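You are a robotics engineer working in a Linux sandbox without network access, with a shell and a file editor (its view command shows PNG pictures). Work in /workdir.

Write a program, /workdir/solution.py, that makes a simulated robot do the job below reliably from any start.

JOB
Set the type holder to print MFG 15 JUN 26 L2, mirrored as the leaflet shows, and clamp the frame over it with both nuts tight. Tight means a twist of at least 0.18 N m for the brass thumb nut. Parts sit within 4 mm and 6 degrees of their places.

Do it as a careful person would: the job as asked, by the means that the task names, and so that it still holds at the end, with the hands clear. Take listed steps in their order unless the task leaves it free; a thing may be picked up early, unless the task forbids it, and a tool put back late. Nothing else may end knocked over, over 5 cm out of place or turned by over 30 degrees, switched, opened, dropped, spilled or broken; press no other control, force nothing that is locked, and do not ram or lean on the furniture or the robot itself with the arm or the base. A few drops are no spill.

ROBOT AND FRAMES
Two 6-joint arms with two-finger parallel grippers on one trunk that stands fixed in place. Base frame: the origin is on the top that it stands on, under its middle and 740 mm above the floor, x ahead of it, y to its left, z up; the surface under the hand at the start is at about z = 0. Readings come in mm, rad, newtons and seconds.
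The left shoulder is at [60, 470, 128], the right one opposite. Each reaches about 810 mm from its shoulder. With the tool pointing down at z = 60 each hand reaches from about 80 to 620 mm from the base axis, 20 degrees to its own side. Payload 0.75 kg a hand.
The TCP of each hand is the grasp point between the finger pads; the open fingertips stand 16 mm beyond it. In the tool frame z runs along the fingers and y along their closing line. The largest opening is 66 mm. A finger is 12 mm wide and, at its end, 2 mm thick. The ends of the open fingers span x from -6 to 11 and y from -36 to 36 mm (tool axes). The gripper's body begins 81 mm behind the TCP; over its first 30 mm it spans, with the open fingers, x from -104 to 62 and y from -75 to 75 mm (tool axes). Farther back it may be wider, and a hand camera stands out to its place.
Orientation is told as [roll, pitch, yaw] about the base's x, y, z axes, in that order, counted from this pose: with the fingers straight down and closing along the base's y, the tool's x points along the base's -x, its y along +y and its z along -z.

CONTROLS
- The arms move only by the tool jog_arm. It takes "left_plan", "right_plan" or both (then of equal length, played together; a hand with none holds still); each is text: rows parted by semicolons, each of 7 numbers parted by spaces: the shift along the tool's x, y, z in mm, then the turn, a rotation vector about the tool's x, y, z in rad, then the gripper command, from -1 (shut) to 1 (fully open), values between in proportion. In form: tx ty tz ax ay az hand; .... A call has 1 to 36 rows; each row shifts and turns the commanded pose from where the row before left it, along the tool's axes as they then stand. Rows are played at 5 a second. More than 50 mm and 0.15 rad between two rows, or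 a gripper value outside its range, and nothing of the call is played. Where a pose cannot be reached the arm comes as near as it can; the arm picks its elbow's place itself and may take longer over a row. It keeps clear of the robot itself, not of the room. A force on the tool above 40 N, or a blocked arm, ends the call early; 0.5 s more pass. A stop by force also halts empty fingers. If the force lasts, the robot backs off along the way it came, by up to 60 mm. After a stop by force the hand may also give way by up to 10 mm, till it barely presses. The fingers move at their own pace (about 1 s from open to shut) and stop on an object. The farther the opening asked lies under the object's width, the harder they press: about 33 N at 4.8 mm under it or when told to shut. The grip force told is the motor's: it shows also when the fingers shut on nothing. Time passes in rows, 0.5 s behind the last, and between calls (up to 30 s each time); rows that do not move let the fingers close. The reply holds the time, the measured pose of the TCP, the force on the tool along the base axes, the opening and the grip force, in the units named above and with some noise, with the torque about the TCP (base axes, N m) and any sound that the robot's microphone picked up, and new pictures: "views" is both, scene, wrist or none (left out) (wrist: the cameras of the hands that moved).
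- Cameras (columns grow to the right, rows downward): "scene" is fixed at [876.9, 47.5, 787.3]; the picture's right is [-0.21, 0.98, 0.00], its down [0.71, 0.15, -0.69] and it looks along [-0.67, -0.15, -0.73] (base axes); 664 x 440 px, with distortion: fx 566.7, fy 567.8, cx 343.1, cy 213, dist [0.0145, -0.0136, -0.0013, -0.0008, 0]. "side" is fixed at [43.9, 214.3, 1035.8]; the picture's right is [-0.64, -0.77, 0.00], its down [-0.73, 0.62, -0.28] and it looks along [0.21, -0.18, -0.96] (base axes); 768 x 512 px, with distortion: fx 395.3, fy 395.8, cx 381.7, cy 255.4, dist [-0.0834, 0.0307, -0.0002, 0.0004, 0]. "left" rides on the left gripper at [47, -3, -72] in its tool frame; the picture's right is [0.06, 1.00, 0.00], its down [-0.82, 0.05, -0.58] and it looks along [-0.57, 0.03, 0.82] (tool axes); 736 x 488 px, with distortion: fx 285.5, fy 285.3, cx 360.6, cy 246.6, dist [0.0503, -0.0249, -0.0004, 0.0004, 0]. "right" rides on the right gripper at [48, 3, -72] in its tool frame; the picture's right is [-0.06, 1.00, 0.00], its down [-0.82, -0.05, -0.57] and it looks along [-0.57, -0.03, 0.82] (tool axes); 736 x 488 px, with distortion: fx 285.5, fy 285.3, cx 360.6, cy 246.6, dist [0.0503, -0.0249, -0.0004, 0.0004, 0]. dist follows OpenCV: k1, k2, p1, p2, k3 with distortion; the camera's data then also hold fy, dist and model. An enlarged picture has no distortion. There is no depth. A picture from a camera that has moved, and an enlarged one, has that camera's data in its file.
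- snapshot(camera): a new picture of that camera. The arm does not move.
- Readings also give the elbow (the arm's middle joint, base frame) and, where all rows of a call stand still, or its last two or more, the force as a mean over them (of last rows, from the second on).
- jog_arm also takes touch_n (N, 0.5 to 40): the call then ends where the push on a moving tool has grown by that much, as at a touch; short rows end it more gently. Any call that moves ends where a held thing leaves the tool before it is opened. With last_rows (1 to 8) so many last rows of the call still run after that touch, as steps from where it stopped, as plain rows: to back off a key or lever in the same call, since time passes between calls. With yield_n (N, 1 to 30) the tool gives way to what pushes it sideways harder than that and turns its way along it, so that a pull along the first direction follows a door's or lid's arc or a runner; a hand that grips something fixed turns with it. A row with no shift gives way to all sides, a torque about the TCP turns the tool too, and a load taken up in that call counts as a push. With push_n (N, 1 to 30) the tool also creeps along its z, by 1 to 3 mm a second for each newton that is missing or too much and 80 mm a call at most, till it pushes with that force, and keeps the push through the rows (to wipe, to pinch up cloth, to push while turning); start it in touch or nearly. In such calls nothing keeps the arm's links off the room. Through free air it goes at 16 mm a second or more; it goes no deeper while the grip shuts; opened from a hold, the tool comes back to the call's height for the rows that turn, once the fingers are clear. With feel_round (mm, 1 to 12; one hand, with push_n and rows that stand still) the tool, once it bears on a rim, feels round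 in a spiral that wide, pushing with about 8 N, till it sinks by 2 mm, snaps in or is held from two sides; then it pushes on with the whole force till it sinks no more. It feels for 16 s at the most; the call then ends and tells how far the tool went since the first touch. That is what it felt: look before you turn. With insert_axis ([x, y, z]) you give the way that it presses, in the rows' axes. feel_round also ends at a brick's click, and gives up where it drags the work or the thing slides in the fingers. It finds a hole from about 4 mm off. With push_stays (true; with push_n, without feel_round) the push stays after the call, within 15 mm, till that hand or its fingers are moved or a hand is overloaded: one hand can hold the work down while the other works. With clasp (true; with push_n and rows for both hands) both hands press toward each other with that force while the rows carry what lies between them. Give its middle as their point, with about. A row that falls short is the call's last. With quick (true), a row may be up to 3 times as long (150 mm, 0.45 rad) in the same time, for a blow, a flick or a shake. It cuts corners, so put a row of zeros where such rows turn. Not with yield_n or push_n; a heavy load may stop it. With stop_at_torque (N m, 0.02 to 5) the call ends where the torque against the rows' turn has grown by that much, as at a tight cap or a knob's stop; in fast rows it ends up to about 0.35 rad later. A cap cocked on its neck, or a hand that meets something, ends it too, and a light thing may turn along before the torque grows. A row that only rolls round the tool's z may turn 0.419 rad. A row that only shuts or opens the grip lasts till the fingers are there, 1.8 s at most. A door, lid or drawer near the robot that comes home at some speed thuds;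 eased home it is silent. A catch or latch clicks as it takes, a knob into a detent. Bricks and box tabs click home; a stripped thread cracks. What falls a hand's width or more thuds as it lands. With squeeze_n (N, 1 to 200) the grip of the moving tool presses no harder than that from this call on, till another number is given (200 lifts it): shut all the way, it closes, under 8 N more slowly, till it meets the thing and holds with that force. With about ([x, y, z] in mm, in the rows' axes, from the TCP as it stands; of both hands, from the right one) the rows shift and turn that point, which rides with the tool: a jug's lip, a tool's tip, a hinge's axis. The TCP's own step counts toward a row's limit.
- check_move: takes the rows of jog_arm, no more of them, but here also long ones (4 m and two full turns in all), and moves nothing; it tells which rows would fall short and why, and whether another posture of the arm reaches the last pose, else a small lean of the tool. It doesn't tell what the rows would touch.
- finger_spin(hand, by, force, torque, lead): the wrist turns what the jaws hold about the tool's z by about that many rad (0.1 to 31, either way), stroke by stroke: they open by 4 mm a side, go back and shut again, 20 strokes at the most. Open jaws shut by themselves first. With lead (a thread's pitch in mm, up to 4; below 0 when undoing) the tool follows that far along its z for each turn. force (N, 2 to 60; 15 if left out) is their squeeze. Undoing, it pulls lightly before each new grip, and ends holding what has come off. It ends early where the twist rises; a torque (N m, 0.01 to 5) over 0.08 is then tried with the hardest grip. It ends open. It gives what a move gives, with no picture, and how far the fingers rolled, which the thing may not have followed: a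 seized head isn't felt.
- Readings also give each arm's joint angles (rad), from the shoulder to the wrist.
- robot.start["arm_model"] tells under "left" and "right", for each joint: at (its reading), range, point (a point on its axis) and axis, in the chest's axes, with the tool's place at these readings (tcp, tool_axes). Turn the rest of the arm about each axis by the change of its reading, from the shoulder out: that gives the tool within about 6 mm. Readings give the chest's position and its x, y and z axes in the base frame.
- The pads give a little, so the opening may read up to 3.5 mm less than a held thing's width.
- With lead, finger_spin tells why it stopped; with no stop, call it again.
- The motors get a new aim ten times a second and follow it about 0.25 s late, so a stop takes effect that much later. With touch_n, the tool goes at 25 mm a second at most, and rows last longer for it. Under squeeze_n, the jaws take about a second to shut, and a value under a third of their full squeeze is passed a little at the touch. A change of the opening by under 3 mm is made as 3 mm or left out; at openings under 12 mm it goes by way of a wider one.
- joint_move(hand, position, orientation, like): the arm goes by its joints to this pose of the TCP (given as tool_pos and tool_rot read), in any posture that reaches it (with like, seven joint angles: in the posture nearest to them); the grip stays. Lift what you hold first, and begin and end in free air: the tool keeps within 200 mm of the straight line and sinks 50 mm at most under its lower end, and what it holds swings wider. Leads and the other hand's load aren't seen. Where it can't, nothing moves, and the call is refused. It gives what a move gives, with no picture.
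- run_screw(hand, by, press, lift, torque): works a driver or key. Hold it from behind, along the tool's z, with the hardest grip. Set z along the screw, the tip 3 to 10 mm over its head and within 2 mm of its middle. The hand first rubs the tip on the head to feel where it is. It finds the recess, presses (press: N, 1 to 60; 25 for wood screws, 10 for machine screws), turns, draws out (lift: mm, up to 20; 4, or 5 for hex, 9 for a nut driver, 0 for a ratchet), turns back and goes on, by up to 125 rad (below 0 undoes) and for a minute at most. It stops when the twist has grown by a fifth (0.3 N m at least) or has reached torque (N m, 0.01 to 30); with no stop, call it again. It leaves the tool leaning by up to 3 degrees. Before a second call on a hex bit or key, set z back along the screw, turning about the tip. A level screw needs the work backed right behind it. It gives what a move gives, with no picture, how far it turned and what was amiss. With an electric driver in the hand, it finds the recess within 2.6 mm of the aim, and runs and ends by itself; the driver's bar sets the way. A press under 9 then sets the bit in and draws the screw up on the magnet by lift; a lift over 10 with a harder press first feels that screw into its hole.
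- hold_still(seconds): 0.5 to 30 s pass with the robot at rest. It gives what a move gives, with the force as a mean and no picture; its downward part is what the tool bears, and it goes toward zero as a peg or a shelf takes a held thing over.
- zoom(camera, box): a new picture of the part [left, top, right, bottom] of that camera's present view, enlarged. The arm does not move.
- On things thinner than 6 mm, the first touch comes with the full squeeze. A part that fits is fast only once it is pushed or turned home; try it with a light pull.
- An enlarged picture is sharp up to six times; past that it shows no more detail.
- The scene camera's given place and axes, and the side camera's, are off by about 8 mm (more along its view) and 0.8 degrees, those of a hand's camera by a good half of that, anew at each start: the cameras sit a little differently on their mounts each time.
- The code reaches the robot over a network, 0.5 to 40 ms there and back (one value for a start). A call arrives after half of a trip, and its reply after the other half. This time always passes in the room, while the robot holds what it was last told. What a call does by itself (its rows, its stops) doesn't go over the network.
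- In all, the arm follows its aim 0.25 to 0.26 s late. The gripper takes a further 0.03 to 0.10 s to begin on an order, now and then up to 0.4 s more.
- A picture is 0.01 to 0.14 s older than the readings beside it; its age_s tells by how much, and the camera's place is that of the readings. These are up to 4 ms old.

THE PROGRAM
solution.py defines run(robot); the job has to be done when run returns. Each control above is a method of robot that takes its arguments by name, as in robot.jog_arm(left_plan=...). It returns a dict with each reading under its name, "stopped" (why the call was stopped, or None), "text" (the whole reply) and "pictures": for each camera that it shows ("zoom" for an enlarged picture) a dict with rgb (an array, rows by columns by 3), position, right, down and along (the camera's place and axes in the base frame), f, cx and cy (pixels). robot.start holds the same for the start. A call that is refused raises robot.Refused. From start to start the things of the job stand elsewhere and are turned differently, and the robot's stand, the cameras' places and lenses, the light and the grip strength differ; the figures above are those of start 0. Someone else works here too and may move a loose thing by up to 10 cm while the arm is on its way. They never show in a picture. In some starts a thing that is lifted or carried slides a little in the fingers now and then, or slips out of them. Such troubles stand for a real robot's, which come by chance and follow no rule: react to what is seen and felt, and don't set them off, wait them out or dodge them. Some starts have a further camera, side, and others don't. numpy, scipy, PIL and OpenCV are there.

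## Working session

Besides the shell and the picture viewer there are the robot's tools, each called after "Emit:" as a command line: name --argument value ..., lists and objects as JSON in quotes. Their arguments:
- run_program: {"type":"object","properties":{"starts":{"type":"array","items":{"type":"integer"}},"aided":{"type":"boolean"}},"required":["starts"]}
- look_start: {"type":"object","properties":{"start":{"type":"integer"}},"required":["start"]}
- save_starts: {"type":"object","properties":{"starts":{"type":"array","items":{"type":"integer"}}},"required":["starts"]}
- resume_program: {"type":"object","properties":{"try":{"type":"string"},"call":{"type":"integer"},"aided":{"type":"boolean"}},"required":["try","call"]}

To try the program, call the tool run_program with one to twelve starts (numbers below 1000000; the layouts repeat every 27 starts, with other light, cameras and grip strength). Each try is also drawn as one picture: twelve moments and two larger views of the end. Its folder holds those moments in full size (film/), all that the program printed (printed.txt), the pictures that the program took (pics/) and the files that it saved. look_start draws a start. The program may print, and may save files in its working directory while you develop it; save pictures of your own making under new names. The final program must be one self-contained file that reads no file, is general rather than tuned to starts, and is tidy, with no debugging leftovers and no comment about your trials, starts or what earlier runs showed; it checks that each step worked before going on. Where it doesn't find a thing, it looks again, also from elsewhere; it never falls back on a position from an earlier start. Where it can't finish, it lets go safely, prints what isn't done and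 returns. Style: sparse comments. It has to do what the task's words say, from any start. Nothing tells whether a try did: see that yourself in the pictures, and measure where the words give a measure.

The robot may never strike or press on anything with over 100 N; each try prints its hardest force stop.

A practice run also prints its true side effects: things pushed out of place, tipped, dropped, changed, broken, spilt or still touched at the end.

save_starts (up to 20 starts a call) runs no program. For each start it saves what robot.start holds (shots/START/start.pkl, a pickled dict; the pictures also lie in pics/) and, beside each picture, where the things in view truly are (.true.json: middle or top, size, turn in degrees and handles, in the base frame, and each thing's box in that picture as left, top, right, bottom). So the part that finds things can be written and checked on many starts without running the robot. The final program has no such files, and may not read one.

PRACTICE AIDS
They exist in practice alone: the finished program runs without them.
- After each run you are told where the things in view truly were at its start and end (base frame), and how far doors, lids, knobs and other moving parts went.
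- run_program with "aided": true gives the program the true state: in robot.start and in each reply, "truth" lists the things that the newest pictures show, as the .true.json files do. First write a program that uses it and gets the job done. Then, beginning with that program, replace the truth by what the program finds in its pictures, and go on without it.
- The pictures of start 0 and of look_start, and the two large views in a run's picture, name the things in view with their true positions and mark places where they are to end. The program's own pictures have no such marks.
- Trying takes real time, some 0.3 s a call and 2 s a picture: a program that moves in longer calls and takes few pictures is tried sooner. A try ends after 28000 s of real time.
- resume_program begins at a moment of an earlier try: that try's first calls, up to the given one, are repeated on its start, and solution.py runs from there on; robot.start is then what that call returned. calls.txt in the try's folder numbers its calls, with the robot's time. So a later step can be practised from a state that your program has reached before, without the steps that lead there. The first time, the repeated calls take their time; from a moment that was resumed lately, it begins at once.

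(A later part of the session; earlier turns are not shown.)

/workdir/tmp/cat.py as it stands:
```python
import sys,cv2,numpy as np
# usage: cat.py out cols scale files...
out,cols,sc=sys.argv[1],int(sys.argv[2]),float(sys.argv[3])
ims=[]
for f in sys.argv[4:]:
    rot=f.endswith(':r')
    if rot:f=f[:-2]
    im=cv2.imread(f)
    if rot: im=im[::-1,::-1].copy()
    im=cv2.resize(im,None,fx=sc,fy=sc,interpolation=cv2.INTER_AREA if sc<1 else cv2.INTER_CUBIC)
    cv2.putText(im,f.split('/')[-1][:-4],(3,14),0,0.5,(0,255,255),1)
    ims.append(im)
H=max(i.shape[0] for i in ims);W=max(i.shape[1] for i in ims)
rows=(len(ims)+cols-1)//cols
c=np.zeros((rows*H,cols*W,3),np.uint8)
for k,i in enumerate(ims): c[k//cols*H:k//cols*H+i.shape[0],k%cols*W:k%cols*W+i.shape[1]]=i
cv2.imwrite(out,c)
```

Emit:
run_program --starts '[7,19,26,0,2,4,8,10,11,13,15,16]'

```text
start 7: the program ran to its end; ended at 1189 s after 704 calls; force stops 0; side effects: none; picture: runs/030_start7/film.png
truly, at the start (base frame, mm): mfg type middle [176.0, 286.0, 19.0], turned -57.0 degrees; figure one type middle [115.0, 176.0, 19.0], turned -57.0 degrees; figure five type middle [193.0, 158.0, 19.0], turned -57.0 degrees; june type middle [97.0, 303.0, 19.0], turned -57.0 degrees; figure two type middle [51.0, 273.0, 19.0], turned -57.0 degrees; figure six type middle [240.0, 189.0, 19.0], turned -57.0 degrees; letter l type middle [129.0, 255.0, 19.0], turned -57.0 degrees; figure two type middle [208.0, 238.0, 19.0], turned -57.0 degrees; clamp frame middle [262.0, -355.0, 17.0], turned -90.0 degrees; brass thumb nut middle [127.0, -199.0, 6.0], turned 169.0 degrees; brass thumb nut middle [38.0, -216.0, 6.0], turned 31.0 degrees; leaflet middle [513.0, -34.0, 133.0], turned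 -81.0 degrees; exp type middle [147.0, 127.0, 19.0], turned -57.0 degrees; july type middle [161.0, 207.0, 19.0], turned -57.0 degrees; figure three type middle [144.0, 334.0, 19.0], turned -57.0 degrees; type case middle [145.0, 231.0, 6.0], turned -57.0 degrees
truly, at the end (base frame, mm): mfg type middle [235.0, -111.0, 39.0], turned -90.0 degrees; figure one type middle [235.0, -86.0, 39.0], turned -90.0 degrees; figure five type middle [235.0, -72.0, 39.0], turned -90.0 degrees; june type middle [235.0, -47.0, 39.0], turned -90.0 degrees; figure two type middle [235.0, 20.0, 39.0], turned -90.0 degrees; figure six type middle [235.0, -8.0, 39.0], turned -90.0 degrees; letter l type middle [235.0, 6.0, 39.0], turned -90.0 degrees; figure two type middle [235.0, -22.0, 39.0], turned -90.0 degrees; clamp frame middle [235.0, -51.0, 39.0], turned -90.0 degrees; brass thumb nut middle [235.0, 62.0, 47.0], turned -96.0 degrees; brass thumb nut middle [235.0, -162.0, 47.0], turned 123.0 degrees; frame rest middle [262.0, -355.0, 7.0], turned -90.0 degrees; figure three type middle [144.0, 334.0, 19.0], turned -57.0 degrees; july type middle [161.0, 207.0, 19.0], turned -57.0 degrees; type case middle [145.0, 231.0, 6.0], turned -57.0 degrees; figure seven type middle [83.0, 224.0, 19.0], turned -57.0 degrees
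136 take<pick SLIP [ 89. 296.  51.]
136  
1060  the nut didn't get tight

start 19: the program ran to its end; ended at 893 s after 480 calls; force stops 0; side effects: none; picture: runs/030_start19/film.png
truly, at the start (base frame, mm): mfg type middle [290.0, 248.0, 19.0], turned -116.0 degrees; figure one type middle [164.0, 245.0, 19.0], turned -116.0 degrees; figure five type middle [189.0, 168.0, 19.0], turned -116.0 degrees; june type middle [265.0, 325.0, 19.0], turned -116.0 degrees; figure two type middle [215.0, 349.0, 19.0], turned -116.0 degrees; figure six type middle [239.0, 144.0, 19.0], turned -116.0 degrees; letter l type middle [240.0, 273.0, 19.0], turned -116.0 degrees; figure two type middle [265.0, 196.0, 19.0], turned -116.0 degrees; clamp frame middle [327.0, -362.0, 17.0], turned -83.0 degrees; brass thumb nut middle [109.0, 0.0, 6.0], turned -96.0 degrees; brass thumb nut middle [192.0, -230.0, 6.0], turned 132.0 degrees; leaflet middle [496.0, 33.0, 133.0], turned -88.0 degrees; figure three type middle [315.0, 300.0, 19.0], turned -116.0 degrees; july type middle [214.0, 220.0, 19.0], turned -116.0 degrees; type case middle [227.0, 247.0, 6.0], turned -116.0 degrees; figure seven type middle [189.0, 297.0, 19.0], turned -116.0 degrees
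truly, at the end (base frame, mm): mfg type middle [235.0, -111.0, 39.0], turned -90.0 degrees; figure one type middle [235.0, -86.0, 39.0], turned -90.0 degrees; figure five type middle [235.0, -72.0, 39.0], turned -90.0 degrees; june type middle [235.0, -47.0, 39.0], turned -90.0 degrees; figure two type middle [235.0, -22.0, 39.0], turned -90.0 degrees; figure six type middle [235.0, -8.0, 39.0], turned -90.0 degrees; letter l type middle [235.0, 6.0, 39.0], turned -90.0 degrees; figure two type middle [235.0, 20.0, 39.0], turned -90.0 degrees; clamp frame middle [235.0, -50.0, 39.0], turned -90.0 degrees; brass thumb nut middle [235.0, 62.0, 47.0], turned -89.0 degrees; brass thumb nut middle [235.0, -162.0, 47.0], turned -144.0 degrees; figure seven type middle [189.0, 297.0, 19.0], turned -116.0 degrees; figure three type middle [315.0, 300.0, 19.0], turned -116.0 degrees; july type middle [214.0, 220.0, 19.0], turned -116.0 degrees; frame rest middle [327.0, -362.0, 7.0], turned -83.0 degrees; type case middle [227.0, 246.0, 6.0], turned -116.0 degrees

start 26: the program ran to its end; ended at 925 s after 510 calls; force stops 1, the hardest at 49 N; side effects: none; picture: runs/030_start26/film.png
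truly, at the start (base frame, mm): mfg type middle [263.0, 264.0, 19.0], turned -91.0 degrees; figure one type middle [149.0, 209.0, 19.0], turned -91.0 degrees; figure five type middle [204.0, 149.0, 19.0], turned -91.0 degrees; june type middle [208.0, 323.0, 19.0], turned -91.0 degrees; figure two type middle [152.0, 325.0, 19.0], turned -91.0 degrees; figure six type middle [260.0, 148.0, 19.0], turned -91.0 degrees; letter l type middle [207.0, 265.0, 19.0], turned -91.0 degrees; figure two type middle [261.0, 206.0, 19.0], turned -91.0 degrees; clamp frame middle [303.0, -351.0, 17.0], turned -107.0 degrees; brass thumb nut middle [82.0, -243.0, 6.0], turned 131.0 degrees; brass thumb nut middle [448.0, -322.0, 6.0], turned -6.0 degrees; leaflet middle [511.0, -56.0, 133.0], turned -93.0 degrees; july type middle [205.0, 207.0, 19.0], turned -91.0 degrees; figure three type middle [264.0, 322.0, 19.0], turned -91.0 degrees; type case middle [206.0, 236.0, 6.0], turned -91.0 degrees; exp type middle [148.0, 151.0, 19.0], turned -91.0 degrees
truly, at the end (base frame, mm): mfg type middle [235.0, -111.0, 39.0], turned -90.0 degrees; figure one type middle [235.0, -86.0, 39.0], turned -90.0 degrees; figure five type middle [235.0, -72.0, 39.0], turned -90.0 degrees; june type middle [235.0, -47.0, 39.0], turned -90.0 degrees; figure two type middle [235.0, -22.0, 39.0], turned -90.0 degrees; figure six type middle [235.0, -8.0, 39.0], turned -90.0 degrees; letter l type middle [235.0, 6.0, 39.0], turned -90.0 degrees; figure two type middle [235.0, 20.0, 39.0], turned -90.0 degrees; clamp frame middle [234.0, -51.0, 39.0], turned -90.0 degrees; brass thumb nut middle [235.0, 62.0, 47.0], turned -144.0 degrees; brass thumb nut middle [235.0, -162.0, 47.0], turned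 0.0 degrees; figure three type middle [264.0, 322.0, 19.0], turned -91.0 degrees; frame rest middle [303.0, -351.0, 7.0], turned -107.0 degrees; figure seven type middle [151.0, 267.0, 19.0], turned -91.0 degrees; type case middle [206.0, 236.0, 6.0], turned -91.0 degrees; july type middle [205.0, 207.0, 19.0], turned -91.0 degrees
350  the frame isn't down over the studs
366 settle<pick  the force on the tool passed its limit  [ 447. -312.   79.]
366  the right hand: stopped in row 3 (right hand): the force on

start 0: the program ran to its end; ended at 992 s after 557 calls; force stops 0; side effects: none; picture: runs/030_start0/film.png
truly, at the start (base frame, mm): mfg type middle [237.0, 238.0, 19.0], turned -81.0 degrees; figure one type middle [135.0, 163.0, 19.0], turned -81.0 degrees; figure five type middle [200.0, 114.0, 19.0], turned -81.0 degrees; june type middle [173.0, 286.0, 19.0], turned -81.0 degrees; figure two type middle [117.0, 278.0, 19.0], turned -81.0 degrees; figure six type middle [255.0, 123.0, 19.0], turned -81.0 degrees; letter l type middle [182.0, 229.0, 19.0], turned -81.0 degrees; figure two type middle [246.0, 180.0, 19.0], turned -81.0 degrees; clamp frame middle [365.0, -340.0, 17.0], turned -101.0 degrees; brass thumb nut middle [166.0, -306.0, 6.0], turned 48.0 degrees; brass thumb nut middle [260.0, -358.0, 6.0], turned 91.0 degrees; leaflet middle [524.0, 52.0, 133.0], turned -105.0 degrees; july type middle [191.0, 172.0, 19.0], turned -81.0 degrees; type case middle [186.0, 200.0, 6.0], turned -81.0 degrees; exp type middle [144.0, 106.0, 19.0], turned -81.0 degrees; figure three type middle [228.0, 295.0, 19.0], turned -81.0 degrees
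truly, at the end (base frame, mm): mfg type middle [285.0, -111.0, 39.0], turned -90.0 degrees; figure one type middle [285.0, -86.0, 39.0], turned -90.0 degrees; figure five type middle [285.0, -72.0, 39.0], turned -90.0 degrees; june type middle [285.0, -47.0, 39.0], turned -90.0 degrees; figure two type middle [285.0, 20.0, 39.0], turned -90.0 degrees; figure six type middle [285.0, -8.0, 39.0], turned -90.0 degrees; letter l type middle [285.0, 6.0, 39.0], turned -90.0 degrees; figure two type middle [285.0, -22.0, 39.0], turned -90.0 degrees; clamp frame middle [285.0, -51.0, 39.0], turned -90.0 degrees; brass thumb nut middle [285.0, 62.0, 47.0], turned 126.0 degrees; brass thumb nut middle [285.0, -162.0, 47.0], turned 4.0 degrees; figure three type middle [228.0, 295.0, 19.0], turned -81.0 degrees; frame rest middle [365.0, -340.0, 7.0], turned -101.0 degrees; figure seven type middle [126.0, 220.0, 19.0], turned -81.0 degrees; type case middle [186.0, 200.0, 6.0], turned -81.0 degrees; july type middle [191.0, 172.0, 19.0], turned -81.0 degrees
127  1 didn't go into the slot

start 2: the program ran to its end; ended at 879 s after 480 calls; force stops 0; side effects: none; picture: runs/030_start2/film.png
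truly, at the start (base frame, mm): mfg type middle [318.0, 301.0, 19.0], turned -104.0 degrees; figure one type middle [195.0, 273.0, 19.0], turned -104.0 degrees; figure five type middle [234.0, 203.0, 19.0], turned -104.0 degrees; june type middle [278.0, 372.0, 19.0], turned -104.0 degrees; figure two type middle [224.0, 386.0, 19.0], turned -104.0 degrees; figure six type middle [289.0, 189.0, 19.0], turned -104.0 degrees; letter l type middle [263.0, 315.0, 19.0], turned -104.0 degrees; figure two type middle [303.0, 245.0, 19.0], turned -104.0 degrees; clamp frame middle [251.0, -351.0, 17.0], turned -74.0 degrees; brass thumb nut middle [150.0, 26.0, 6.0], turned -95.0 degrees; brass thumb nut middle [345.0, -379.0, 6.0], turned 29.0 degrees; leaflet middle [480.0, -97.0, 133.0], turned -84.0 degrees; figure three type middle [332.0, 358.0, 19.0], turned -104.0 degrees; july type middle [249.0, 259.0, 19.0], turned -104.0 degrees; type case middle [256.0, 287.0, 6.0], turned -104.0 degrees; figure seven type middle [209.0, 329.0, 19.0], turned -104.0 degrees
truly, at the end (base frame, mm): mfg type middle [235.0, -111.0, 39.0], turned -90.0 degrees; figure one type middle [235.0, -86.0, 39.0], turned -90.0 degrees; figure five type middle [235.0, -72.0, 39.0], turned -90.0 degrees; june type middle [235.0, -47.0, 39.0], turned -90.0 degrees; figure two type middle [235.0, -22.0, 39.0], turned -90.0 degrees; figure six type middle [235.0, -8.0, 39.0], turned -90.0 degrees; letter l type middle [235.0, 6.0, 39.0], turned -90.0 degrees; figure two type middle [235.0, 20.0, 39.0], turned -90.0 degrees; clamp frame middle [235.0, -51.0, 39.0], turned -90.0 degrees; brass thumb nut middle [235.0, 62.0, 47.0], turned -89.0 degrees; brass thumb nut middle [235.0, -162.0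, 47.0], turned 39.0 degrees; figure seven type middle [209.0, 329.0, 19.0], turned -104.0 degrees; july type middle [249.0, 259.0, 19.0], turned -104.0 degrees; figure three type middle [332.0, 358.0, 19.0], turned -104.0 degrees; type case middle [256.0, 287.0, 6.0], turned -104.0 degrees; frame rest middle [252.0, -351.0, 7.0], turned -74.0 degrees

start 4: the program ran to its end; ended at 913 s after 498 calls; force stops 0; side effects: none; picture: runs/030_start4/film.png
truly, at the start (base frame, mm): mfg type middle [279.0, 246.0, 19.0], turned -111.0 degrees; figure one type middle [154.0, 231.0, 19.0], turned -111.0 degrees; figure five type middle [186.0, 157.0, 19.0], turned -111.0 degrees; june type middle [247.0, 320.0, 19.0], turned -111.0 degrees; figure two type middle [194.0, 339.0, 19.0], turned -111.0 degrees; figure six type middle [238.0, 137.0, 19.0], turned -111.0 degrees; letter l type middle [226.0, 265.0, 19.0], turned -111.0 degrees; figure two type middle [258.0, 191.0, 19.0], turned -111.0 degrees; clamp frame middle [346.0, -340.0, 17.0], turned -115.0 degrees; brass thumb nut middle [378.0, 47.0, 6.0], turned 79.0 degrees; brass thumb nut middle [236.0, -249.0, 6.0], turned 74.0 degrees; figure three type middle [299.0, 300.0, 19.0], turned -111.0 degrees; july type middle [206.0, 211.0, 19.0], turned -111.0 degrees; type case middle [216.0, 238.0, 6.0], turned -111.0 degrees; figure seven type middle [174.0, 285.0, 19.0], turned -111.0 degrees; exp type middle [133.0, 177.0, 19.0], turned -111.0 degrees
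truly, at the end (base frame, mm): mfg type middle [285.0, -111.0, 39.0], turned -90.0 degrees; figure one type middle [285.0, -86.0, 39.0], turned -90.0 degrees; figure five type middle [285.0, -72.0, 39.0], turned -90.0 degrees; june type middle [285.0, -47.0, 39.0], turned -90.0 degrees; figure two type middle [285.0, -22.0, 39.0], turned -90.0 degrees; figure six type middle [285.0, -8.0, 39.0], turned -90.0 degrees; letter l type middle [285.0, 6.0, 39.0], turned -90.0 degrees; figure two type middle [285.0, 21.0, 39.0], turned -90.0 degrees; clamp frame middle [286.0, -49.0, 39.0], turned -90.0 degrees; brass thumb nut middle [285.0, 62.0, 47.0], turned -103.0 degrees; brass thumb nut middle [285.0, -162.0, 47.0], turned 73.0 degrees; figure three type middle [299.0, 300.0, 19.0], turned -111.0 degrees; figure seven type middle [174.0, 285.0, 19.0], turned -111.0 degrees; frame rest middle [345.0, -339.0, 7.0], turned -115.0 degrees; july type middle [206.0, 211.0, 19.0], turned -111.0 degrees; type case middle [216.0, 238.0, 6.0], turned -111.0 degrees
364  the nut wasn't seen clearly

start 8: the program ran to its end; ended at 1107 s after 597 calls; force stops 0; side effects: none; picture: runs/030_start8/film.png
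truly, at the start (base frame, mm): mfg type middle [224.0, 245.0, 19.0], turned -94.0 degrees; figure one type middle [108.0, 195.0, 19.0], turned -94.0 degrees; figure five type middle [160.0, 133.0, 19.0], turned -94.0 degrees; june type middle [172.0, 306.0, 19.0], turned -94.0 degrees; figure two type middle [116.0, 310.0, 19.0], turned -94.0 degrees; figure six type middle [215.0, 129.0, 19.0], turned -94.0 degrees; letter l type middle [168.0, 249.0, 19.0], turned -94.0 degrees; figure two type middle [219.0, 187.0, 19.0], turned -94.0 degrees; clamp frame middle [268.0, -306.0, 17.0], turned -120.0 degrees; brass thumb nut middle [154.0, 1.0, 6.0], turned -175.0 degrees; brass thumb nut middle [357.0, -94.0, 6.0], turned -69.0 degrees; leaflet middle [529.0, 22.0, 133.0], turned -93.0 degrees; july type middle [164.0, 191.0, 19.0], turned -94.0 degrees; exp type middle [104.0, 137.0, 19.0], turned -94.0 degrees; figure three type middle [228.0, 303.0, 19.0], turned -94.0 degrees; type case middle [166.0, 220.0, 6.0], turned -94.0 degrees
truly, at the end (base frame, mm): mfg type middle [235.0, -111.0, 39.0], turned -90.0 degrees; figure one type middle [235.0, -86.0, 39.0], turned -90.0 degrees; figure five type middle [235.0, -72.0, 39.0], turned -90.0 degrees; june type middle [235.0, -47.0, 39.0], turned -90.0 degrees; figure two type middle [235.0, -22.0, 39.0], turned -90.0 degrees; figure six type middle [235.0, -8.0, 39.0], turned -90.0 degrees; letter l type middle [235.0, 6.0, 39.0], turned -90.0 degrees; figure two type middle [235.0, 20.0, 39.0], turned -90.0 degrees; clamp frame middle [234.0, -51.0, 39.0], turned -90.0 degrees; brass thumb nut middle [235.0, 62.0, 47.0], turned -174.0 degrees; brass thumb nut middle [235.0, -162.0, 47.0], turned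 -123.0 degrees; figure three type middle [228.0, 303.0, 19.0], turned -94.0 degrees; frame rest middle [268.0, -306.0, 7.0], turned -120.0 degrees; figure seven type middle [112.0, 252.0, 19.0], turned -94.0 degrees; type case middle [166.0, 220.0, 6.0], turned -94.0 degrees; july type middle [164.0, 191.0, 19.0], turned -94.0 degrees
507  the frame isn't down over the studs
551  the frame has slid to the fingertips

start 10: the program ran to its end; ended at 1377 s after 856 calls; force stops 0; side effects: none; picture: runs/030_start10/film.png
truly, at the start (base frame, mm): mfg type middle [256.0, 246.0, 19.0], turned -120.0 degrees; figure one type middle [130.0, 253.0, 19.0], turned -120.0 degrees; figure five type middle [149.0, 174.0, 19.0], turned -120.0 degrees; june type middle [237.0, 324.0, 19.0], turned -120.0 degrees; figure two type middle [189.0, 353.0, 19.0], turned -120.0 degrees; figure six type middle [197.0, 146.0, 19.0], turned -120.0 degrees; letter l type middle [208.0, 274.0, 19.0], turned -120.0 degrees; figure two type middle [227.0, 196.0, 19.0], turned -120.0 degrees; clamp frame middle [238.0, -322.0, 17.0], turned -99.0 degrees; brass thumb nut middle [354.0, -16.0, 6.0], turned -74.0 degrees; brass thumb nut middle [380.0, -119.0, 6.0], turned -117.0 degrees; figure three type middle [285.0, 296.0, 19.0], turned -120.0 degrees; leaflet middle [563.0, -46.0, 133.0], turned -101.0 degrees; july type middle [178.0, 224.0, 19.0], turned -120.0 degrees; exp type middle [101.0, 203.0, 19.0], turned -120.0 degrees; type case middle [193.0, 249.0, 6.0], turned -120.0 degrees
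truly, at the end (base frame, mm): 
434 travel<start_thread SLIP [ 374. -115.   93.]
434  
571  the nut didn't take on its stud
723  the nut didn't take on its stud
877  the nut didn't take on its stud
1035  the nut didn't take on its stud
1082 travel<start_thread SLIP [352. -89.  91.]
1082  
Not done: tightening the right nut: the right hand: stopped in row 5 (right hand): the held thing left the tool; the commanded pose is now the measured one.

start 11: the program ran to its end; ended at 904 s after 500 calls; force stops 0; side effects: none; picture: runs/030_start11/film.png
truly, at the start (base frame, mm): mfg type middle [259.0, 252.0, 19.0], turned -111.0 degrees; figure one type middle [134.0, 238.0, 19.0], turned -111.0 degrees; figure five type middle [165.0, 164.0, 19.0], turned -111.0 degrees; june type middle [227.0, 327.0, 19.0], turned -111.0 degrees; figure two type middle [175.0, 347.0, 19.0], turned -111.0 degrees; figure six type middle [218.0, 144.0, 19.0], turned -111.0 degrees; letter l type middle [207.0, 272.0, 19.0], turned -111.0 degrees; figure two type middle [238.0, 198.0, 19.0], turned -111.0 degrees; clamp frame middle [263.0, -333.0, 17.0], turned -81.0 degrees; brass thumb nut middle [174.0, -79.0, 6.0], turned -83.0 degrees; brass thumb nut middle [298.0, -74.0, 6.0], turned -166.0 degrees; sealed box carton middle [550.0, -490.0, 65.0], turned -86.0 degrees; figure three type middle [280.0, 307.0, 19.0], turned -111.0 degrees; frame rest middle [263.0, -333.0, 7.0], turned -81.0 degrees; type case middle [196.0, 245.0, 6.0], turned -111.0 degrees; figure seven type middle [154.0, 292.0, 19.0], turned -111.0 degrees
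truly, at the end (base frame, mm): mfg type middle [235.0, -111.0, 39.0], turned -90.0 degrees; figure one type middle [235.0, -86.0, 39.0], turned -90.0 degrees; figure five type middle [235.0, -72.0, 39.0], turned -90.0 degrees; june type middle [235.0, -47.0, 39.0], turned -90.0 degrees; figure two type middle [235.0, -22.0, 39.0], turned -90.0 degrees; figure six type middle [235.0, -8.0, 39.0], turned -90.0 degrees; letter l type middle [235.0, 6.0, 39.0], turned -90.0 degrees; figure two type middle [235.0, 20.0, 39.0], turned -90.0 degrees; clamp frame middle [234.0, -50.0, 39.0], turned -90.0 degrees; brass thumb nut middle [235.0, -162.0, 47.0], turned -90.0 degrees; brass thumb nut middle [235.0, 62.0, 47.0], turned -174.0 degrees; figure three type middle [280.0, 307.0, 19.0], turned -111.0 degrees; frame rest middle [263.0, -333.0, 7.0], turned -81.0 degrees; figure seven type middle [154.0, 292.0, 19.0], turned -111.0 degrees; type case middle [196.0, 245.0, 6.0], turned -111.0 degrees; july type middle [186.0, 218.0, 19.0], turned -111.0 degrees

start 13: the program ran to its end; ended at 859 s after 450 calls; force stops 0; side effects: none; picture: runs/030_start13/film.png
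truly, at the start (base frame, mm): mfg type middle [269.0, 305.0, 19.0], turned -74.0 degrees; figure one type middle [178.0, 218.0, 19.0], turned -74.0 degrees; figure five type middle [248.0, 178.0, 19.0], turned -74.0 degrees; june type middle [199.0, 345.0, 19.0], turned -74.0 degrees; figure two type middle [145.0, 329.0, 19.0], turned -74.0 degrees; figure six type middle [301.0, 194.0, 19.0], turned -74.0 degrees; letter l type middle [215.0, 289.0, 19.0], turned -74.0 degrees; figure two type middle [285.0, 249.0, 19.0], turned -74.0 degrees; clamp frame middle [207.0, -344.0, 17.0], turned -87.0 degrees; brass thumb nut middle [314.0, -436.0, 6.0], turned 171.0 degrees; brass thumb nut middle [321.0, -183.0, 6.0], turned -36.0 degrees; leaflet middle [538.0, -7.0, 133.0], turned -90.0 degrees; july type middle [231.0, 234.0, 19.0], turned -74.0 degrees; exp type middle [194.0, 162.0, 19.0], turned -74.0 degrees; type case middle [223.0, 261.0, 6.0], turned -74.0 degrees; figure seven type middle [161.0, 273.0, 19.0], turned -74.0 degrees
truly, at the end (base frame, mm): mfg type middle [235.0, -111.0, 39.0], turned -90.0 degrees; figure one type middle [235.0, -86.0, 39.0], turned -90.0 degrees; figure five type middle [235.0, -72.0, 39.0], turned -90.0 degrees; june type middle [235.0, -47.0, 39.0], turned -90.0 degrees; figure two type middle [235.0, -22.0, 39.0], turned -90.0 degrees; figure six type middle [235.0, -8.0, 39.0], turned -90.0 degrees; letter l type middle [235.0, 6.0, 39.0], turned -90.0 degrees; figure two type middle [235.0, 20.0, 39.0], turned -90.0 degrees; clamp frame middle [235.0, -49.0, 39.0], turned -90.0 degrees; brass thumb nut middle [235.0, -162.0, 47.0], turned -167.0 degrees; brass thumb nut middle [235.0, 62.0, 47.0], turned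 -30.0 degrees; figure three type middle [252.0, 361.0, 19.0], turned -74.0 degrees; frame rest middle [208.0, -344.0, 7.0], turned -87.0 degrees; july type middle [231.0, 234.0, 19.0], turned -74.0 degrees; figure seven type middle [161.0, 273.0, 19.0], turned -74.0 degrees; type case middle [223.0, 261.0, 6.0], turned -74.0 degrees

start 15: the program ran to its end; ended at 968 s after 537 calls; force stops 0; side effects: none; picture: runs/030_start15/film.png
truly, at the start (base frame, mm): mfg type middle [317.0, 315.0, 19.0], turned -72.0 degrees; figure one type middle [229.0, 225.0, 19.0], turned -72.0 degrees; figure five type middle [300.0, 187.0, 19.0], turned -72.0 degrees; june type middle [246.0, 352.0, 19.0], turned -72.0 degrees; figure two type middle [192.0, 335.0, 19.0], turned -72.0 degrees; figure six type middle [353.0, 205.0, 19.0], turned -72.0 degrees; letter l type middle [264.0, 297.0, 19.0], turned -72.0 degrees; figure two type middle [335.0, 260.0, 19.0], turned -72.0 degrees; clamp frame middle [348.0, -352.0, 17.0], turned -82.0 degrees; brass thumb nut middle [350.0, -42.0, 6.0], turned -1.0 degrees; brass thumb nut middle [125.0, -125.0, 6.0], turned -140.0 degrees; july type middle [282.0, 242.0, 19.0], turned -72.0 degrees; type case middle [273.0, 270.0, 6.0], turned -72.0 degrees; exp type middle [247.0, 170.0, 19.0], turned -72.0 degrees; figure three type middle [299.0, 370.0, 19.0], turned -72.0 degrees; figure seven type middle [210.0, 280.0, 19.0], turned -72.0 degrees
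truly, at the end (base frame, mm): mfg type middle [235.0, -111.0, 39.0], turned -90.0 degrees; figure one type middle [235.0, -86.0, 39.0], turned -90.0 degrees; figure five type middle [235.0, -72.0, 39.0], turned -90.0 degrees; june type middle [235.0, -47.0, 39.0], turned -90.0 degrees; figure two type middle [235.0, -22.0, 39.0], turned -90.0 degrees; figure six type middle [235.0, -8.0, 39.0], turned -90.0 degrees; letter l type middle [235.0, 6.0, 39.0], turned -90.0 degrees; figure two type middle [235.0, 20.0, 39.0], turned -90.0 degrees; clamp frame middle [234.0, -50.0, 39.0], turned -90.0 degrees; brass thumb nut middle [235.0, 62.0, 47.0], turned 133.0 degrees; brass thumb nut middle [235.0, -162.0, 47.0], turned -49.0 degrees; figure seven type middle [210.0, 280.0, 19.0], turned -72.0 degrees; figure three type middle [299.0, 370.0, 19.0], turned -72.0 degrees; july type middle [282.0, 242.0, 19.0], turned -72.0 degrees; type case middle [273.0, 270.0, 6.0], turned -72.0 degrees; frame rest middle [348.0, -352.0, 7.0], turned -82.0 degrees

start 16: the program ran to its end; ended at 860 s after 448 calls; force stops 0; side effects: none; picture: runs/030_start16/film.png
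truly, at the start (base frame, mm): mfg type middle [349.0, 263.0, 19.0], turned -93.0 degrees; figure one type middle [234.0, 210.0, 19.0], turned -93.0 degrees; figure five type middle [287.0, 150.0, 19.0], turned -93.0 degrees; june type middle [295.0, 324.0, 19.0], turned -93.0 degrees; figure two type middle [239.0, 326.0, 19.0], turned -93.0 degrees; figure six type middle [343.0, 147.0, 19.0], turned -93.0 degrees; letter l type middle [293.0, 266.0, 19.0], turned -93.0 degrees; figure two type middle [346.0, 205.0, 19.0], turned -93.0 degrees; clamp frame middle [305.0, -340.0, 17.0], turned -63.0 degrees; brass thumb nut middle [373.0, 38.0, 6.0], turned -83.0 degrees; brass thumb nut middle [292.0, -59.0, 6.0], turned -83.0 degrees; exp type middle [232.0, 152.0, 19.0], turned -93.0 degrees; leaflet middle [529.0, -124.0, 133.0], turned -89.0 degrees; july type middle [290.0, 208.0, 19.0], turned -93.0 degrees; figure seven type middle [237.0, 268.0, 19.0], turned -93.0 degrees; type case middle [291.0, 237.0, 6.0], turned -93.0 degrees
truly, at the end (base frame, mm): mfg type middle [235.0, -111.0, 39.0], turned -90.0 degrees; figure one type middle [235.0, -86.0, 39.0], turned -90.0 degrees; figure five type middle [235.0, -72.0, 39.0], turned -90.0 degrees; june type middle [235.0, -47.0, 39.0], turned -90.0 degrees; figure two type middle [235.0, -22.0, 39.0], turned -90.0 degrees; figure six type middle [235.0, -8.0, 39.0], turned -90.0 degrees; letter l type middle [235.0, 6.0, 39.0], turned -90.0 degrees; figure two type middle [235.0, 20.0, 39.0], turned -90.0 degrees; clamp frame middle [235.0, -49.0, 39.0], turned -90.0 degrees; brass thumb nut middle [235.0, 62.0, 47.0], turned 29.0 degrees; brass thumb nut middle [235.0, -162.0, 47.0], turned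 -88.0 degrees; figure seven type middle [237.0, 268.0, 19.0], turned -93.0 degrees; frame rest middle [305.0, -340.0, 7.0], turned -63.0 degrees; figure three type middle [351.0, 321.0, 19.0], turned -93.0 degrees; july type middle [290.0, 208.0, 19.0], turned -93.0 degrees; type case middle [291.0, 237.0, 6.0], turned -93.0 degrees
```

```bash
cd /workdir; awk '/## fasten/{f=1} f' runs/030_start10/log.txt | cut -c1-150 | sed -n '1,95p' | grep -v "find_nuts<survey\|overview" | sed 's/ e\[.*//; s/F\[/F[/' | tr -s ' '
```

```text
## fasten 112.0
423 r travel<pick at[ 381.7 -118.2 90.5] miss[-0.1 2.1 2. ][ 0.4 -0.2 -0.4] F[0. 1.4 2.7] w44.0 g0 
 fit118 find_nuts<pick s0.80 n56 d[-1.3 -1. -1.4][-0. 0. 0.]
425 r settle<pick at[ 375.5 -117.8 40.8] miss[-0.2 -1.6 -0.3][0.2 0.1 0.3] F[1.7 1. 2.4] w44.0 g0 
 fit119 pick<fetch s0.63 n66 d[0.1 0.5 0.4][-0. 0. 0.]
426 r settle<take at[ 377.4 -115.8 27.1] miss[ 1.6 -0. 0.6][-0.1 -0.1 0.3] F[0.7 1.4 3.4] w44.0 g0 
427 r settle<take at[ 375.8 -115.5 26.8] miss[-0. 0.3 0.3][ 0.1 0.3 -0.1] F[ 5.3 5.8 -0.8] w44.0 g0 
428 r settle<take at[ 375.5 -117.5 16. ] miss[-0.3 -1.7 -1.5][-0.1 -0.1 -0. ] F[2.1 1.9 2.9] w44.0 g0 
429 r settle<take at[ 374.8 -115.2 17.1] miss[-1. 0.6 -0.4][-0. 0.2 -0.2] F[-4.1 -5. 1.2] w44.0 g0 
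430 r take<pick at[ 375.1 -114.8 17.1] miss[-0.7 1. -0.4][ 0. 0.2 -0.2] F[-3.9 -4.5 1.1] w24.1 g33 
432 r take<pick at[ 374.5 -114.8 28.7] miss[-1.3 1. -2.8][-0.1 0.1 -0.2] F[ 0.7 -0.6 -5.2] w24.1 g33 
 fit120 check_held<check_held s0.68 n50 d[ 0.2 1.3 -0. ][-0.2 -0.8 -0. ]
 held [ 4.8 -1.3 7.1] [-0. 0.8 0. ]
!! the right hand: stopped in row 5 (right hand): the held thing left the tool; the commanded pose is now the measured one
434 r travel<start_thread at[ 374.1 -114.9 93.2] miss[ 0. 0. -0.][-0. -0. -0.] F[2.4 2.9 0.7] w0.0 g25 STOP stopped in row 5 (right hand): the held
!!! the right hand: stopped in row 5 (right hand): the held thing left the tool; the commanded pose is now the measured one
435 l free_hands<persist at[243.5 329.1 240.6] miss[-6.5 -0.9 0.6][-1.2 -0.3 -0. ] F[ 1.6 -2.3 2.2] w35.9 g0 
436 r free_hands<persist at[ 374.2 -115.4 93.1] miss[ 0.1 -0.5 -0.1][-0.1 -0.1 0. ] F[3.4 2. 0.6] w44.0 g0 
438 r rise<free_hands at[ 373.5 -116.5 126.4] miss[-0.7 -1.1 -3.6][-0.4 0.4 -0. ] F[ 0.2 0.1 -4.7] w44.0 g0 
## fasten 112.0
443 r travel<nut_gap at[ 253.2 -111.6 126.5] miss[0.1 1.2 1.5][ 0.3 -0.1 0.5] F[ 6.2 9.2 -0.1] w44.0 g0 
 fit121 sight_holder<nut_gap s0.79 n312 d[ 1.9 -4.4 -2.7][2.1 1. 0.1]
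 fit122 sight_holder<nut_gap s0.83 n218 d[0.3 0.8 0.3][-0.3 -0. -0.1]
 fit123 find_nuts<nut_gap s0.20 n17 d[3. 4.1 2.2][ 0. -0. -0.]
gap None
453 r travel<pick at[349.6 -95.5 89.9] miss[0.1 1.4 1.4][ 0.2 0.2 -0.2] F[0.4 1.4 3.3] w44.0 g0 
 fit131 find_nuts<pick s0.71 n50 d[-1. -1.9 -0.6][-0.1 0.1 -0. ]
 fit132 find_nuts<pick s0.68 n44 d[-2.3 1.3 -3.8][-0.1 0. -0. ]
454 r settle<pick at[352.4 -95. 41.8] miss[ 2.6 -2.3 -0.1][-0. -0.2 0.1] F[1.4 0.3 3.2] w44.0 g0 
455 r settle<pick at[349. -92.2 40.6] miss[-0.8 0.5 -1.3][0.1 0.1 0.1] F[-4. -4.7 -0.4] w44.0 g0 
 fit133 pick<fetch s0.68 n71 d[ 1.8 1.6 -0.3][-0. -0. 0.]
456 r settle<take at[352.4 -92.1 27.9] miss[ 0.9 -1. 1.4][-0.1 -0.2 -0. ] F[-0.6 0.1 2.9] w44.0 g0 
457 r settle<take at[351.9 -92.7 25. ] miss[ 0.4 -1.6 -1.6][-0.3 0. -0. ] F[-2.1 -0.9 2.8] w44.0 g0 
458 r settle<take at[352.1 -90.8 17.8] miss[0.6 0.3 0.3][ 0.3 -0. -0.3] F[1.6 1.8 2.8] w44.0 g0 
460 r take<pick at[351.6 -91.3 17.5] miss[ 0.1 -0.2 -0. ][ 0.1 0.2 -0.3] F[-2.4 -1.8 3. ] w24.4 g34 
461 r take<pick at[350.9 -91.8 30.4] miss[-0.6 -0.7 -1.1][-0.1 0.3 -0.2] F[ 0.3 1.2 -5.2] w24.4 g33 
 fit134 check_held<check_held s0.69 n51 d[1.2 1.1 0.4][-0.1 -0. 0. ]
 held [ 4.4 -1.1 7.4] [-0.1 0. -0. ]
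464 r travel<start_thread at[ 261.8 -114.2 119. ] miss[ 0.1 -0.4 0.6][ 0.1 -0.6 0.5] F[ 6.1 9.2 -1.1] w24.4 g33 
 fit135 check_held<check_held s0.70 n52 d[-0.1 0.2 -0.5][-0.5 0.5 0. ]
 held [ 4.3 -1.3 7.8] [-0.5 -0.5 0. ]
 fit136 sight_holder<start_thread s0.87 n365 d[-4.1 3. 0.8][-2.4 -1.8 -0.2]
466 r settle<start_thread at[ 264.7 -115.1 85.1] miss[ 0.8 -1.1 1.3][ 0.1 -0.3 -0.5] F[-3.7 -5.5 -0.9] w24.4 g33 
 fit137 sight_holder<start_thread s0.92 n372 d[-0.6 -0.3 0.5][ 0. -0.1 0.1]
 fit138 start_thread<<genexpr> s0.75 n18 d[ 0.4 -0.3 0. ][0. 0. 0.]
468 r settle<start_thread at[ 285.5 -115.3 78.8] miss[ 1.5 -1.3 -1. ][-0.3 -0.2 0.1] F[-5.8 -6.5 -1.7] w24.4 g33 
469 r settle<start_thread at[ 283.8 -113.1 80.2] miss[-0.2 0.9 0.4][0.4 0.4 0.2] F[-0.6 -1.1 -4.3] w24.4 g33 
470 r settle<start_thread at[ 284.8 -113.6 72.7] miss[0.8 0.4 0.4][-0.2 -0. 0.2] F[1.8 1. 1.9] w24.4 g33 
471 r settle<start_thread at[ 283.8 -113.4 70.8] miss[-0.2 0.6 -1.5][-0. 0.1 -0.1] F[ 6.5 8.2 -1. ] w24.4 g33 
472 r settle<start_thread at[ 281.8 -114.5 72.1] miss[-2.2 -0.5 -0.2][-0.2 0.3 -0.2] F[ 1.5 3.2 -2. ] w24.4 g33 
473 r settle<start_thread at[ 285.6 -112.2 74.7] miss[1.6 1.8 2.4][ 0.2 -0.5 0.1] F[-1.9 -1.1 -5.3] w24.4 g33 
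475 r start_thread<<genexpr> at[ 285.1 -114.2 67.8] miss[ 1.1 -0.2 4. ][ 0.2 -0.5 0.2] F[-0.2 2.3 7.2] w24.4 g33 
483 r spin<start_thread at[ 289.9 -118.3 63. ] miss[-0.3 -1.6 -0.8][-0.2 -0.1 0.4] F[ 4.2 5.1 -2.3] w24.4 g33 
485 r start_thread<<genexpr> at[ 290.3 -117.1 77.7] miss[ 0.2 -0.4 0.8][ 0.3 -0.1 0.1] F[ 0.5 0.8 -5.7] w24.4 g33 
494 r travel<start_thread at[ 262.5 -114.9 118. ] miss[ 0.7 -1. -0.4][-0.3 -0.3 -0.2] F[ 2.8 4.4 -2.6] w24.4 g33 
 fit139 check_held<check_held s0.74 n54 d[-0.3 -0. -0.3][-0.2 0.2 0. ]
 held [ 4. -1. 7.6] [-0.2 -0.2 0. ]
 fit140 sight_holder<start_thread s0.87 n357 d[-0. 0.5 0.5][ 0.1 0. -0. ]
496 r settle<start_thread at[ 265.4 -113. 85.5] miss[1.3 0.8 1.9][ 0.5 -0.2 0.2] F[0. 1.7 3.3] w24.4 g33 
 fit141 sight_holder<start_thread s0.91 n375 d[-0.3 -0.5 -0.5][-0.1 -0. 0. ]
 fit142 start_thread<<genexpr> s0.58 n14 d[ 0.4 -0.3 0. ][ 0. 0. -0.]
497 r settle<start_thread at[ 284.3 -114.9 79. ] miss[ 0.1 -1.2 -0.7][-0.3 -0.2 -0.1] F[-5.6 -7. -0.6] w24.4 g33 
498 r settle<start_thread at[ 284.5 -113. 71.5] miss[ 0.3 0.7 -0.7][-0. 0.1 0. ] F[0.6 1.4 2.1] w24.4 g33 
500 r settle<start_thread at[ 284.7 -114.7 71.1] miss[ 0.5 -1. -1.1][-0.3 -0. 0.2] F[ 5.8 8.7 -2.1] w24.4 g33 
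500 r settle<start_thread at[ 283.7 -114.4 71.7] miss[-0.5 -0.7 -0.5][-0. 0.1 -0.2] F[ 5.3 7.9 -2. ] w24.4 g33 
501 r settle<start_thread at[ 284.6 -112.8 73.4] miss[0.4 0.9 1.2][ 0.3 -0. -0.3] F[-0.2 0.9 -3.8] w24.4 g33 
504 r start_thread<<genexpr> at[ 285.9 -113.4 67.7] miss[1.7 0.3 4. ][ 0.3 -0.3 -0.1] F[0.6 2.2 7.7] w24.4 g33 
511 r spin<start_thread at[ 290. -117.9 63.8] miss[ 0.1 -1.4 0.1][-0.2 -0. 0.2] F[ 5.6 7.4 -1.7] w24.4 g33 
513 r start_thread<<genexpr> at[ 290.3 -117.1 76.6] miss[ 0.4 -0.7 -0.1][ 0. -0.1 0. ] F[ 1.4 0.5 -5.6] w24.4 g33 
522 r travel<start_thread at[ 261. -112.6 119.8] miss[-0.8 1.2 1.4][ 0.2 0.1 -0.4] F[ 3.5 6.1 -0.2] w24.4 g33 
 fit143 check_held<check_held s0.68 n50 d[-0.1 0.1 -0.4][-0.2 -0. 0. ]
 held [ 4.2 -1.1 7.8] [-0.2 0. -0. ]
 fit144 sight_holder<start_thread s0.85 n350 d[-0.1 0.8 0.1][0.1 0. 0. ]
524 r settle<start_thread at[ 264.8 -114.1 84.7] miss[ 0.9 -0.3 1. ][-0. -0.1 -0.1] F[-1.1 1.4 2.5] w24.4 g33 
 fit145 sight_holder<start_thread s0.93 n379 d[-0.3 -0.4 -0.1][-0.1 -0.1 -0. ]
 fit146 start_thread<<genexpr> s0.73 n16 d[ 0.4 -0.2 -0. ][-0. 0. 0.]
526 r settle<start_thread at[ 284.6 -115.2 79.7] miss[ 0.7 -1.3 -0.1][-0.2 -0.4 0.5] F[-5.6 -6.8 -2.6] w24.4 g33 
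527 r settle<start_thread at[ 283.5 -113.9 79.6] miss[-0.4 -0. -0.2][0.1 0.1 0.1] F[-5.3 -6.3 -1.5] w24.4 g33 
528 r settle<start_thread at[ 285.3 -114.2 73.2] miss[ 1.4 -0.3 0.9][ 0.1 0.3 -0.2] F[-0.1 0.6 2.5] w24.4 g34 
529 r settle<start_thread at[ 284.4 -114.2 72.2] miss[ 0.5 -0.3 -0.1][-0.2 -0. 0.2] F[ 0.7 -0.1 2.4] w24.4 g33 
531 r start_thread<<genexpr> at[ 284.6 -113.7 67.5] miss[0.7 0.2 3.7][ 0. -0.2 0.2] F[ 1.8 1.9 11.9] w24.4 g32 
539 r spin<start_thread at[ 289.8 -117.9 60.9] miss[-0.2 -1.1 -2.9][-0.4 -0.1 0.2] F[ 6. 7.5 -1.9] w24.4 g32 
```

View /workdir/runs/030_start10/film.png

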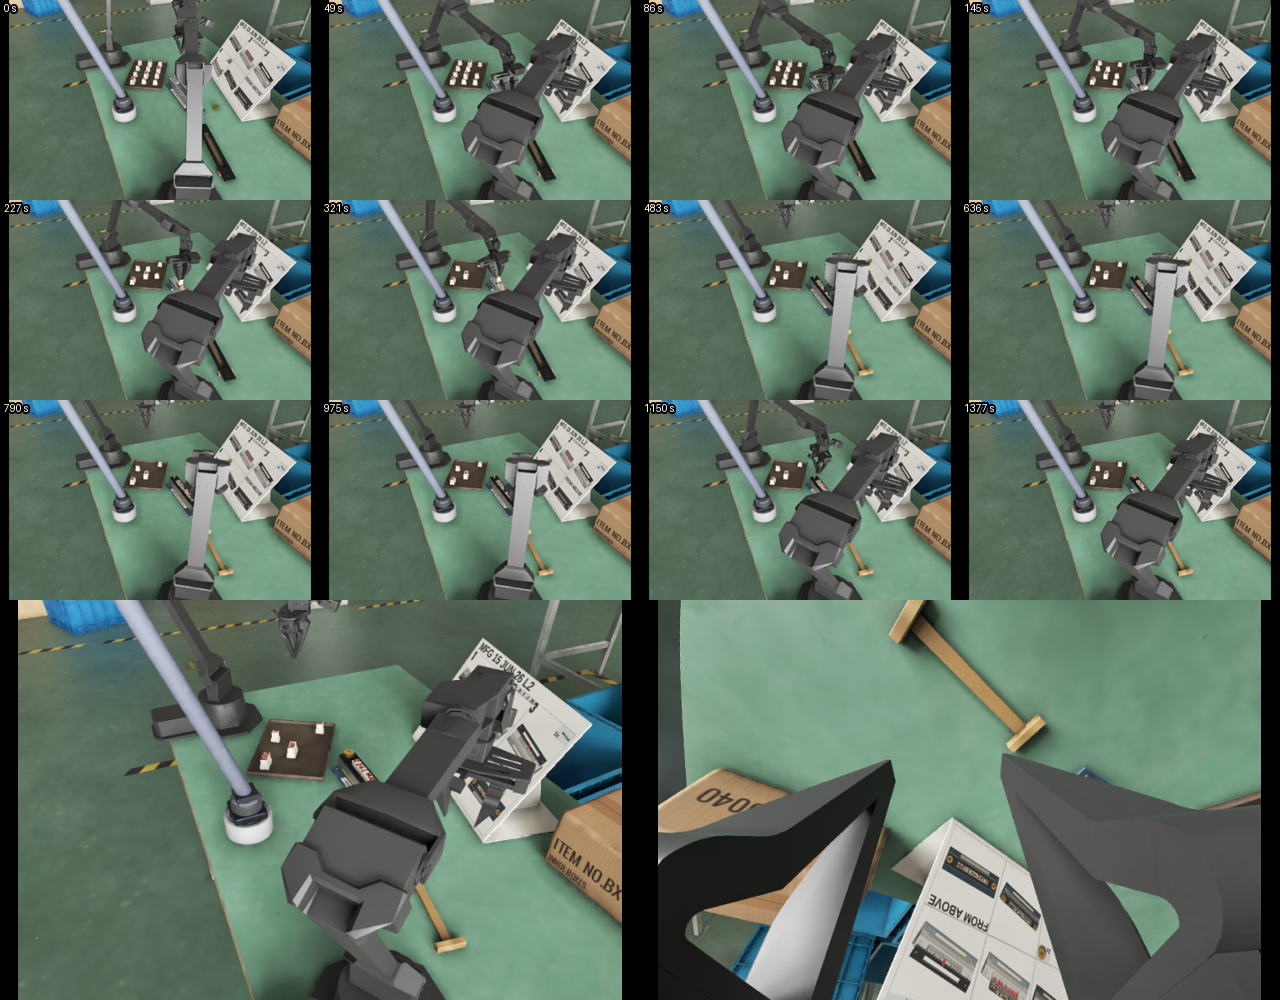

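```bash
cd /workdir && python3 tmp/cat.py tmp/a.png 3 0.62 runs/030_start10/ov/{119,120,133,134,137,138}.jpg; awk '/## fasten -112/{f=1} f' runs/030_start10/log.txt | grep "start_thread\|pick<\|held" | cut -c1-120 | sed 's/ e\[.*//' | tr -s ' ' | tail -22; grep -i "thud\|sound\|heard" runs/030_start10/log.txt | cut -c1-50,150-330 | head
```

```text
 fit257 check_held<check_held s0.70 n50 d[-0.2 1.6 0.3][ 0.4 0.2 -0. ]
 held [ 3.5 -1.6 7.4] [ 0.4 -0.2 -0. ]
 fit259 pick<fetch s0.64 n67 d[-1.3 0.4 -0.1][-0.1 -0.1 -0. ]
 fit260 check_held<check_held s0.71 n52 d[ 1.1 0.2 -0.6][-0.1 -0.1 -0. ]
 held [3.8 1.1 9. ] [-0.1 -0.1 -0. ]
1148 l travel<start_thread at[312.9 108.2 124. ] miss[-2.3 -1.8 4. ][-0.4 -0.4 -0.3] F[ 3.6 -6.2 -2. ] w24.1 g34 
 fit261 check_held<check_held s0.59 n44 d[-1. -0.4 -0.2][ 0.2 0.7 -0. ]
 held [3.4 0.1 9.2] [0.7 0.2 0. ]
 fit262 sight_holder<start_thread s0.85 n349 d[0. 1.5 0.2][-0.2 0.3 0.3]
1150 l settle<start_thread at[311.6 110.6 86.3] miss[-1.1 -0.5 1.1][-0.4 -0.4 -0.2] F[ 1.1 -1.7 3.3] w24.1 g33 
 fit263 sight_holder<start_thread s0.80 n316 d[ 0.6 -0.3 0. ][-0.2 -0.2 -0.6]
 fit264 start_thread<<genexpr> s0.75 n18 d[ 0.1 -0.2 0. ][-0. 0. -0.]
1152 l settle<start_thread at[293.1 110.8 79.4] miss[ 0.4 -0.4 -1.8][0.3 0.3 0.3] F[ 6.4 -8.5 -0.9] w24.1 g33 
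1152 l settle<start_thread at[293.2 111.3 81.2] miss[ 0.5 0.1 -0. ][ 0. -0.1 0.1] F[ 5.9 -9.4 -1.1] w24.1 g33 
1154 l settle<start_thread at[292.6 111.5 75.1] miss[-0.1 0.3 1.4][-0.1 -0.1 -0.2] F[ 1.3 -1.6 2.8] w24.1 g33 
1154 l settle<start_thread at[292.3 112.4 72.4] miss[-0.4 1.2 -1.3][ 0.4 0.2 -0.2] F[-1.3 3.3 0.8] w24.1 g33 
1156 l settle<start_thread at[292.4 112.1 72. ] miss[-0.3 0.9 -1.7][ 0.2 0.1 -0.1] F[ 4.1 -5.8 -3.9] w24.1 g33 
1156 l settle<start_thread at[292.8 112.2 73.6] miss[ 0.1 1. -0.1][ 0.1 -0.1 -0.1] F[-0.2 1.7 -5. ] w24.1 g33 
1158 l start_thread<<genexpr> at[293.1 110.3 71.8] miss[ 0.4 -0.9 6.6][-0.2 -0.3 -0.1] F[1.2 0.9 8.9] w24.1 g33 
1165 l spin<start_thread at[285.5 113. 68. ] miss[-1.1 0.1 2.8][ 0. -0.2 0.2] F[ 3. -6.7 -1. ] w24.1 g33 
1167 l start_thread<<genexpr> at[285. 113.3 69.7] miss[-1.5 0.4 -8.5][ 0.3 0.1 -0.1] F[ 0.2 0.4 -19.5] w24.1 g33 
1168 l start_thread<<genexpr> at[285. 113.2 69.8] miss[-1.6 0.4 1.6][ 0.1 -0.1 0.1] F[0.5 0.1 6.7] w24.1 g33 
```

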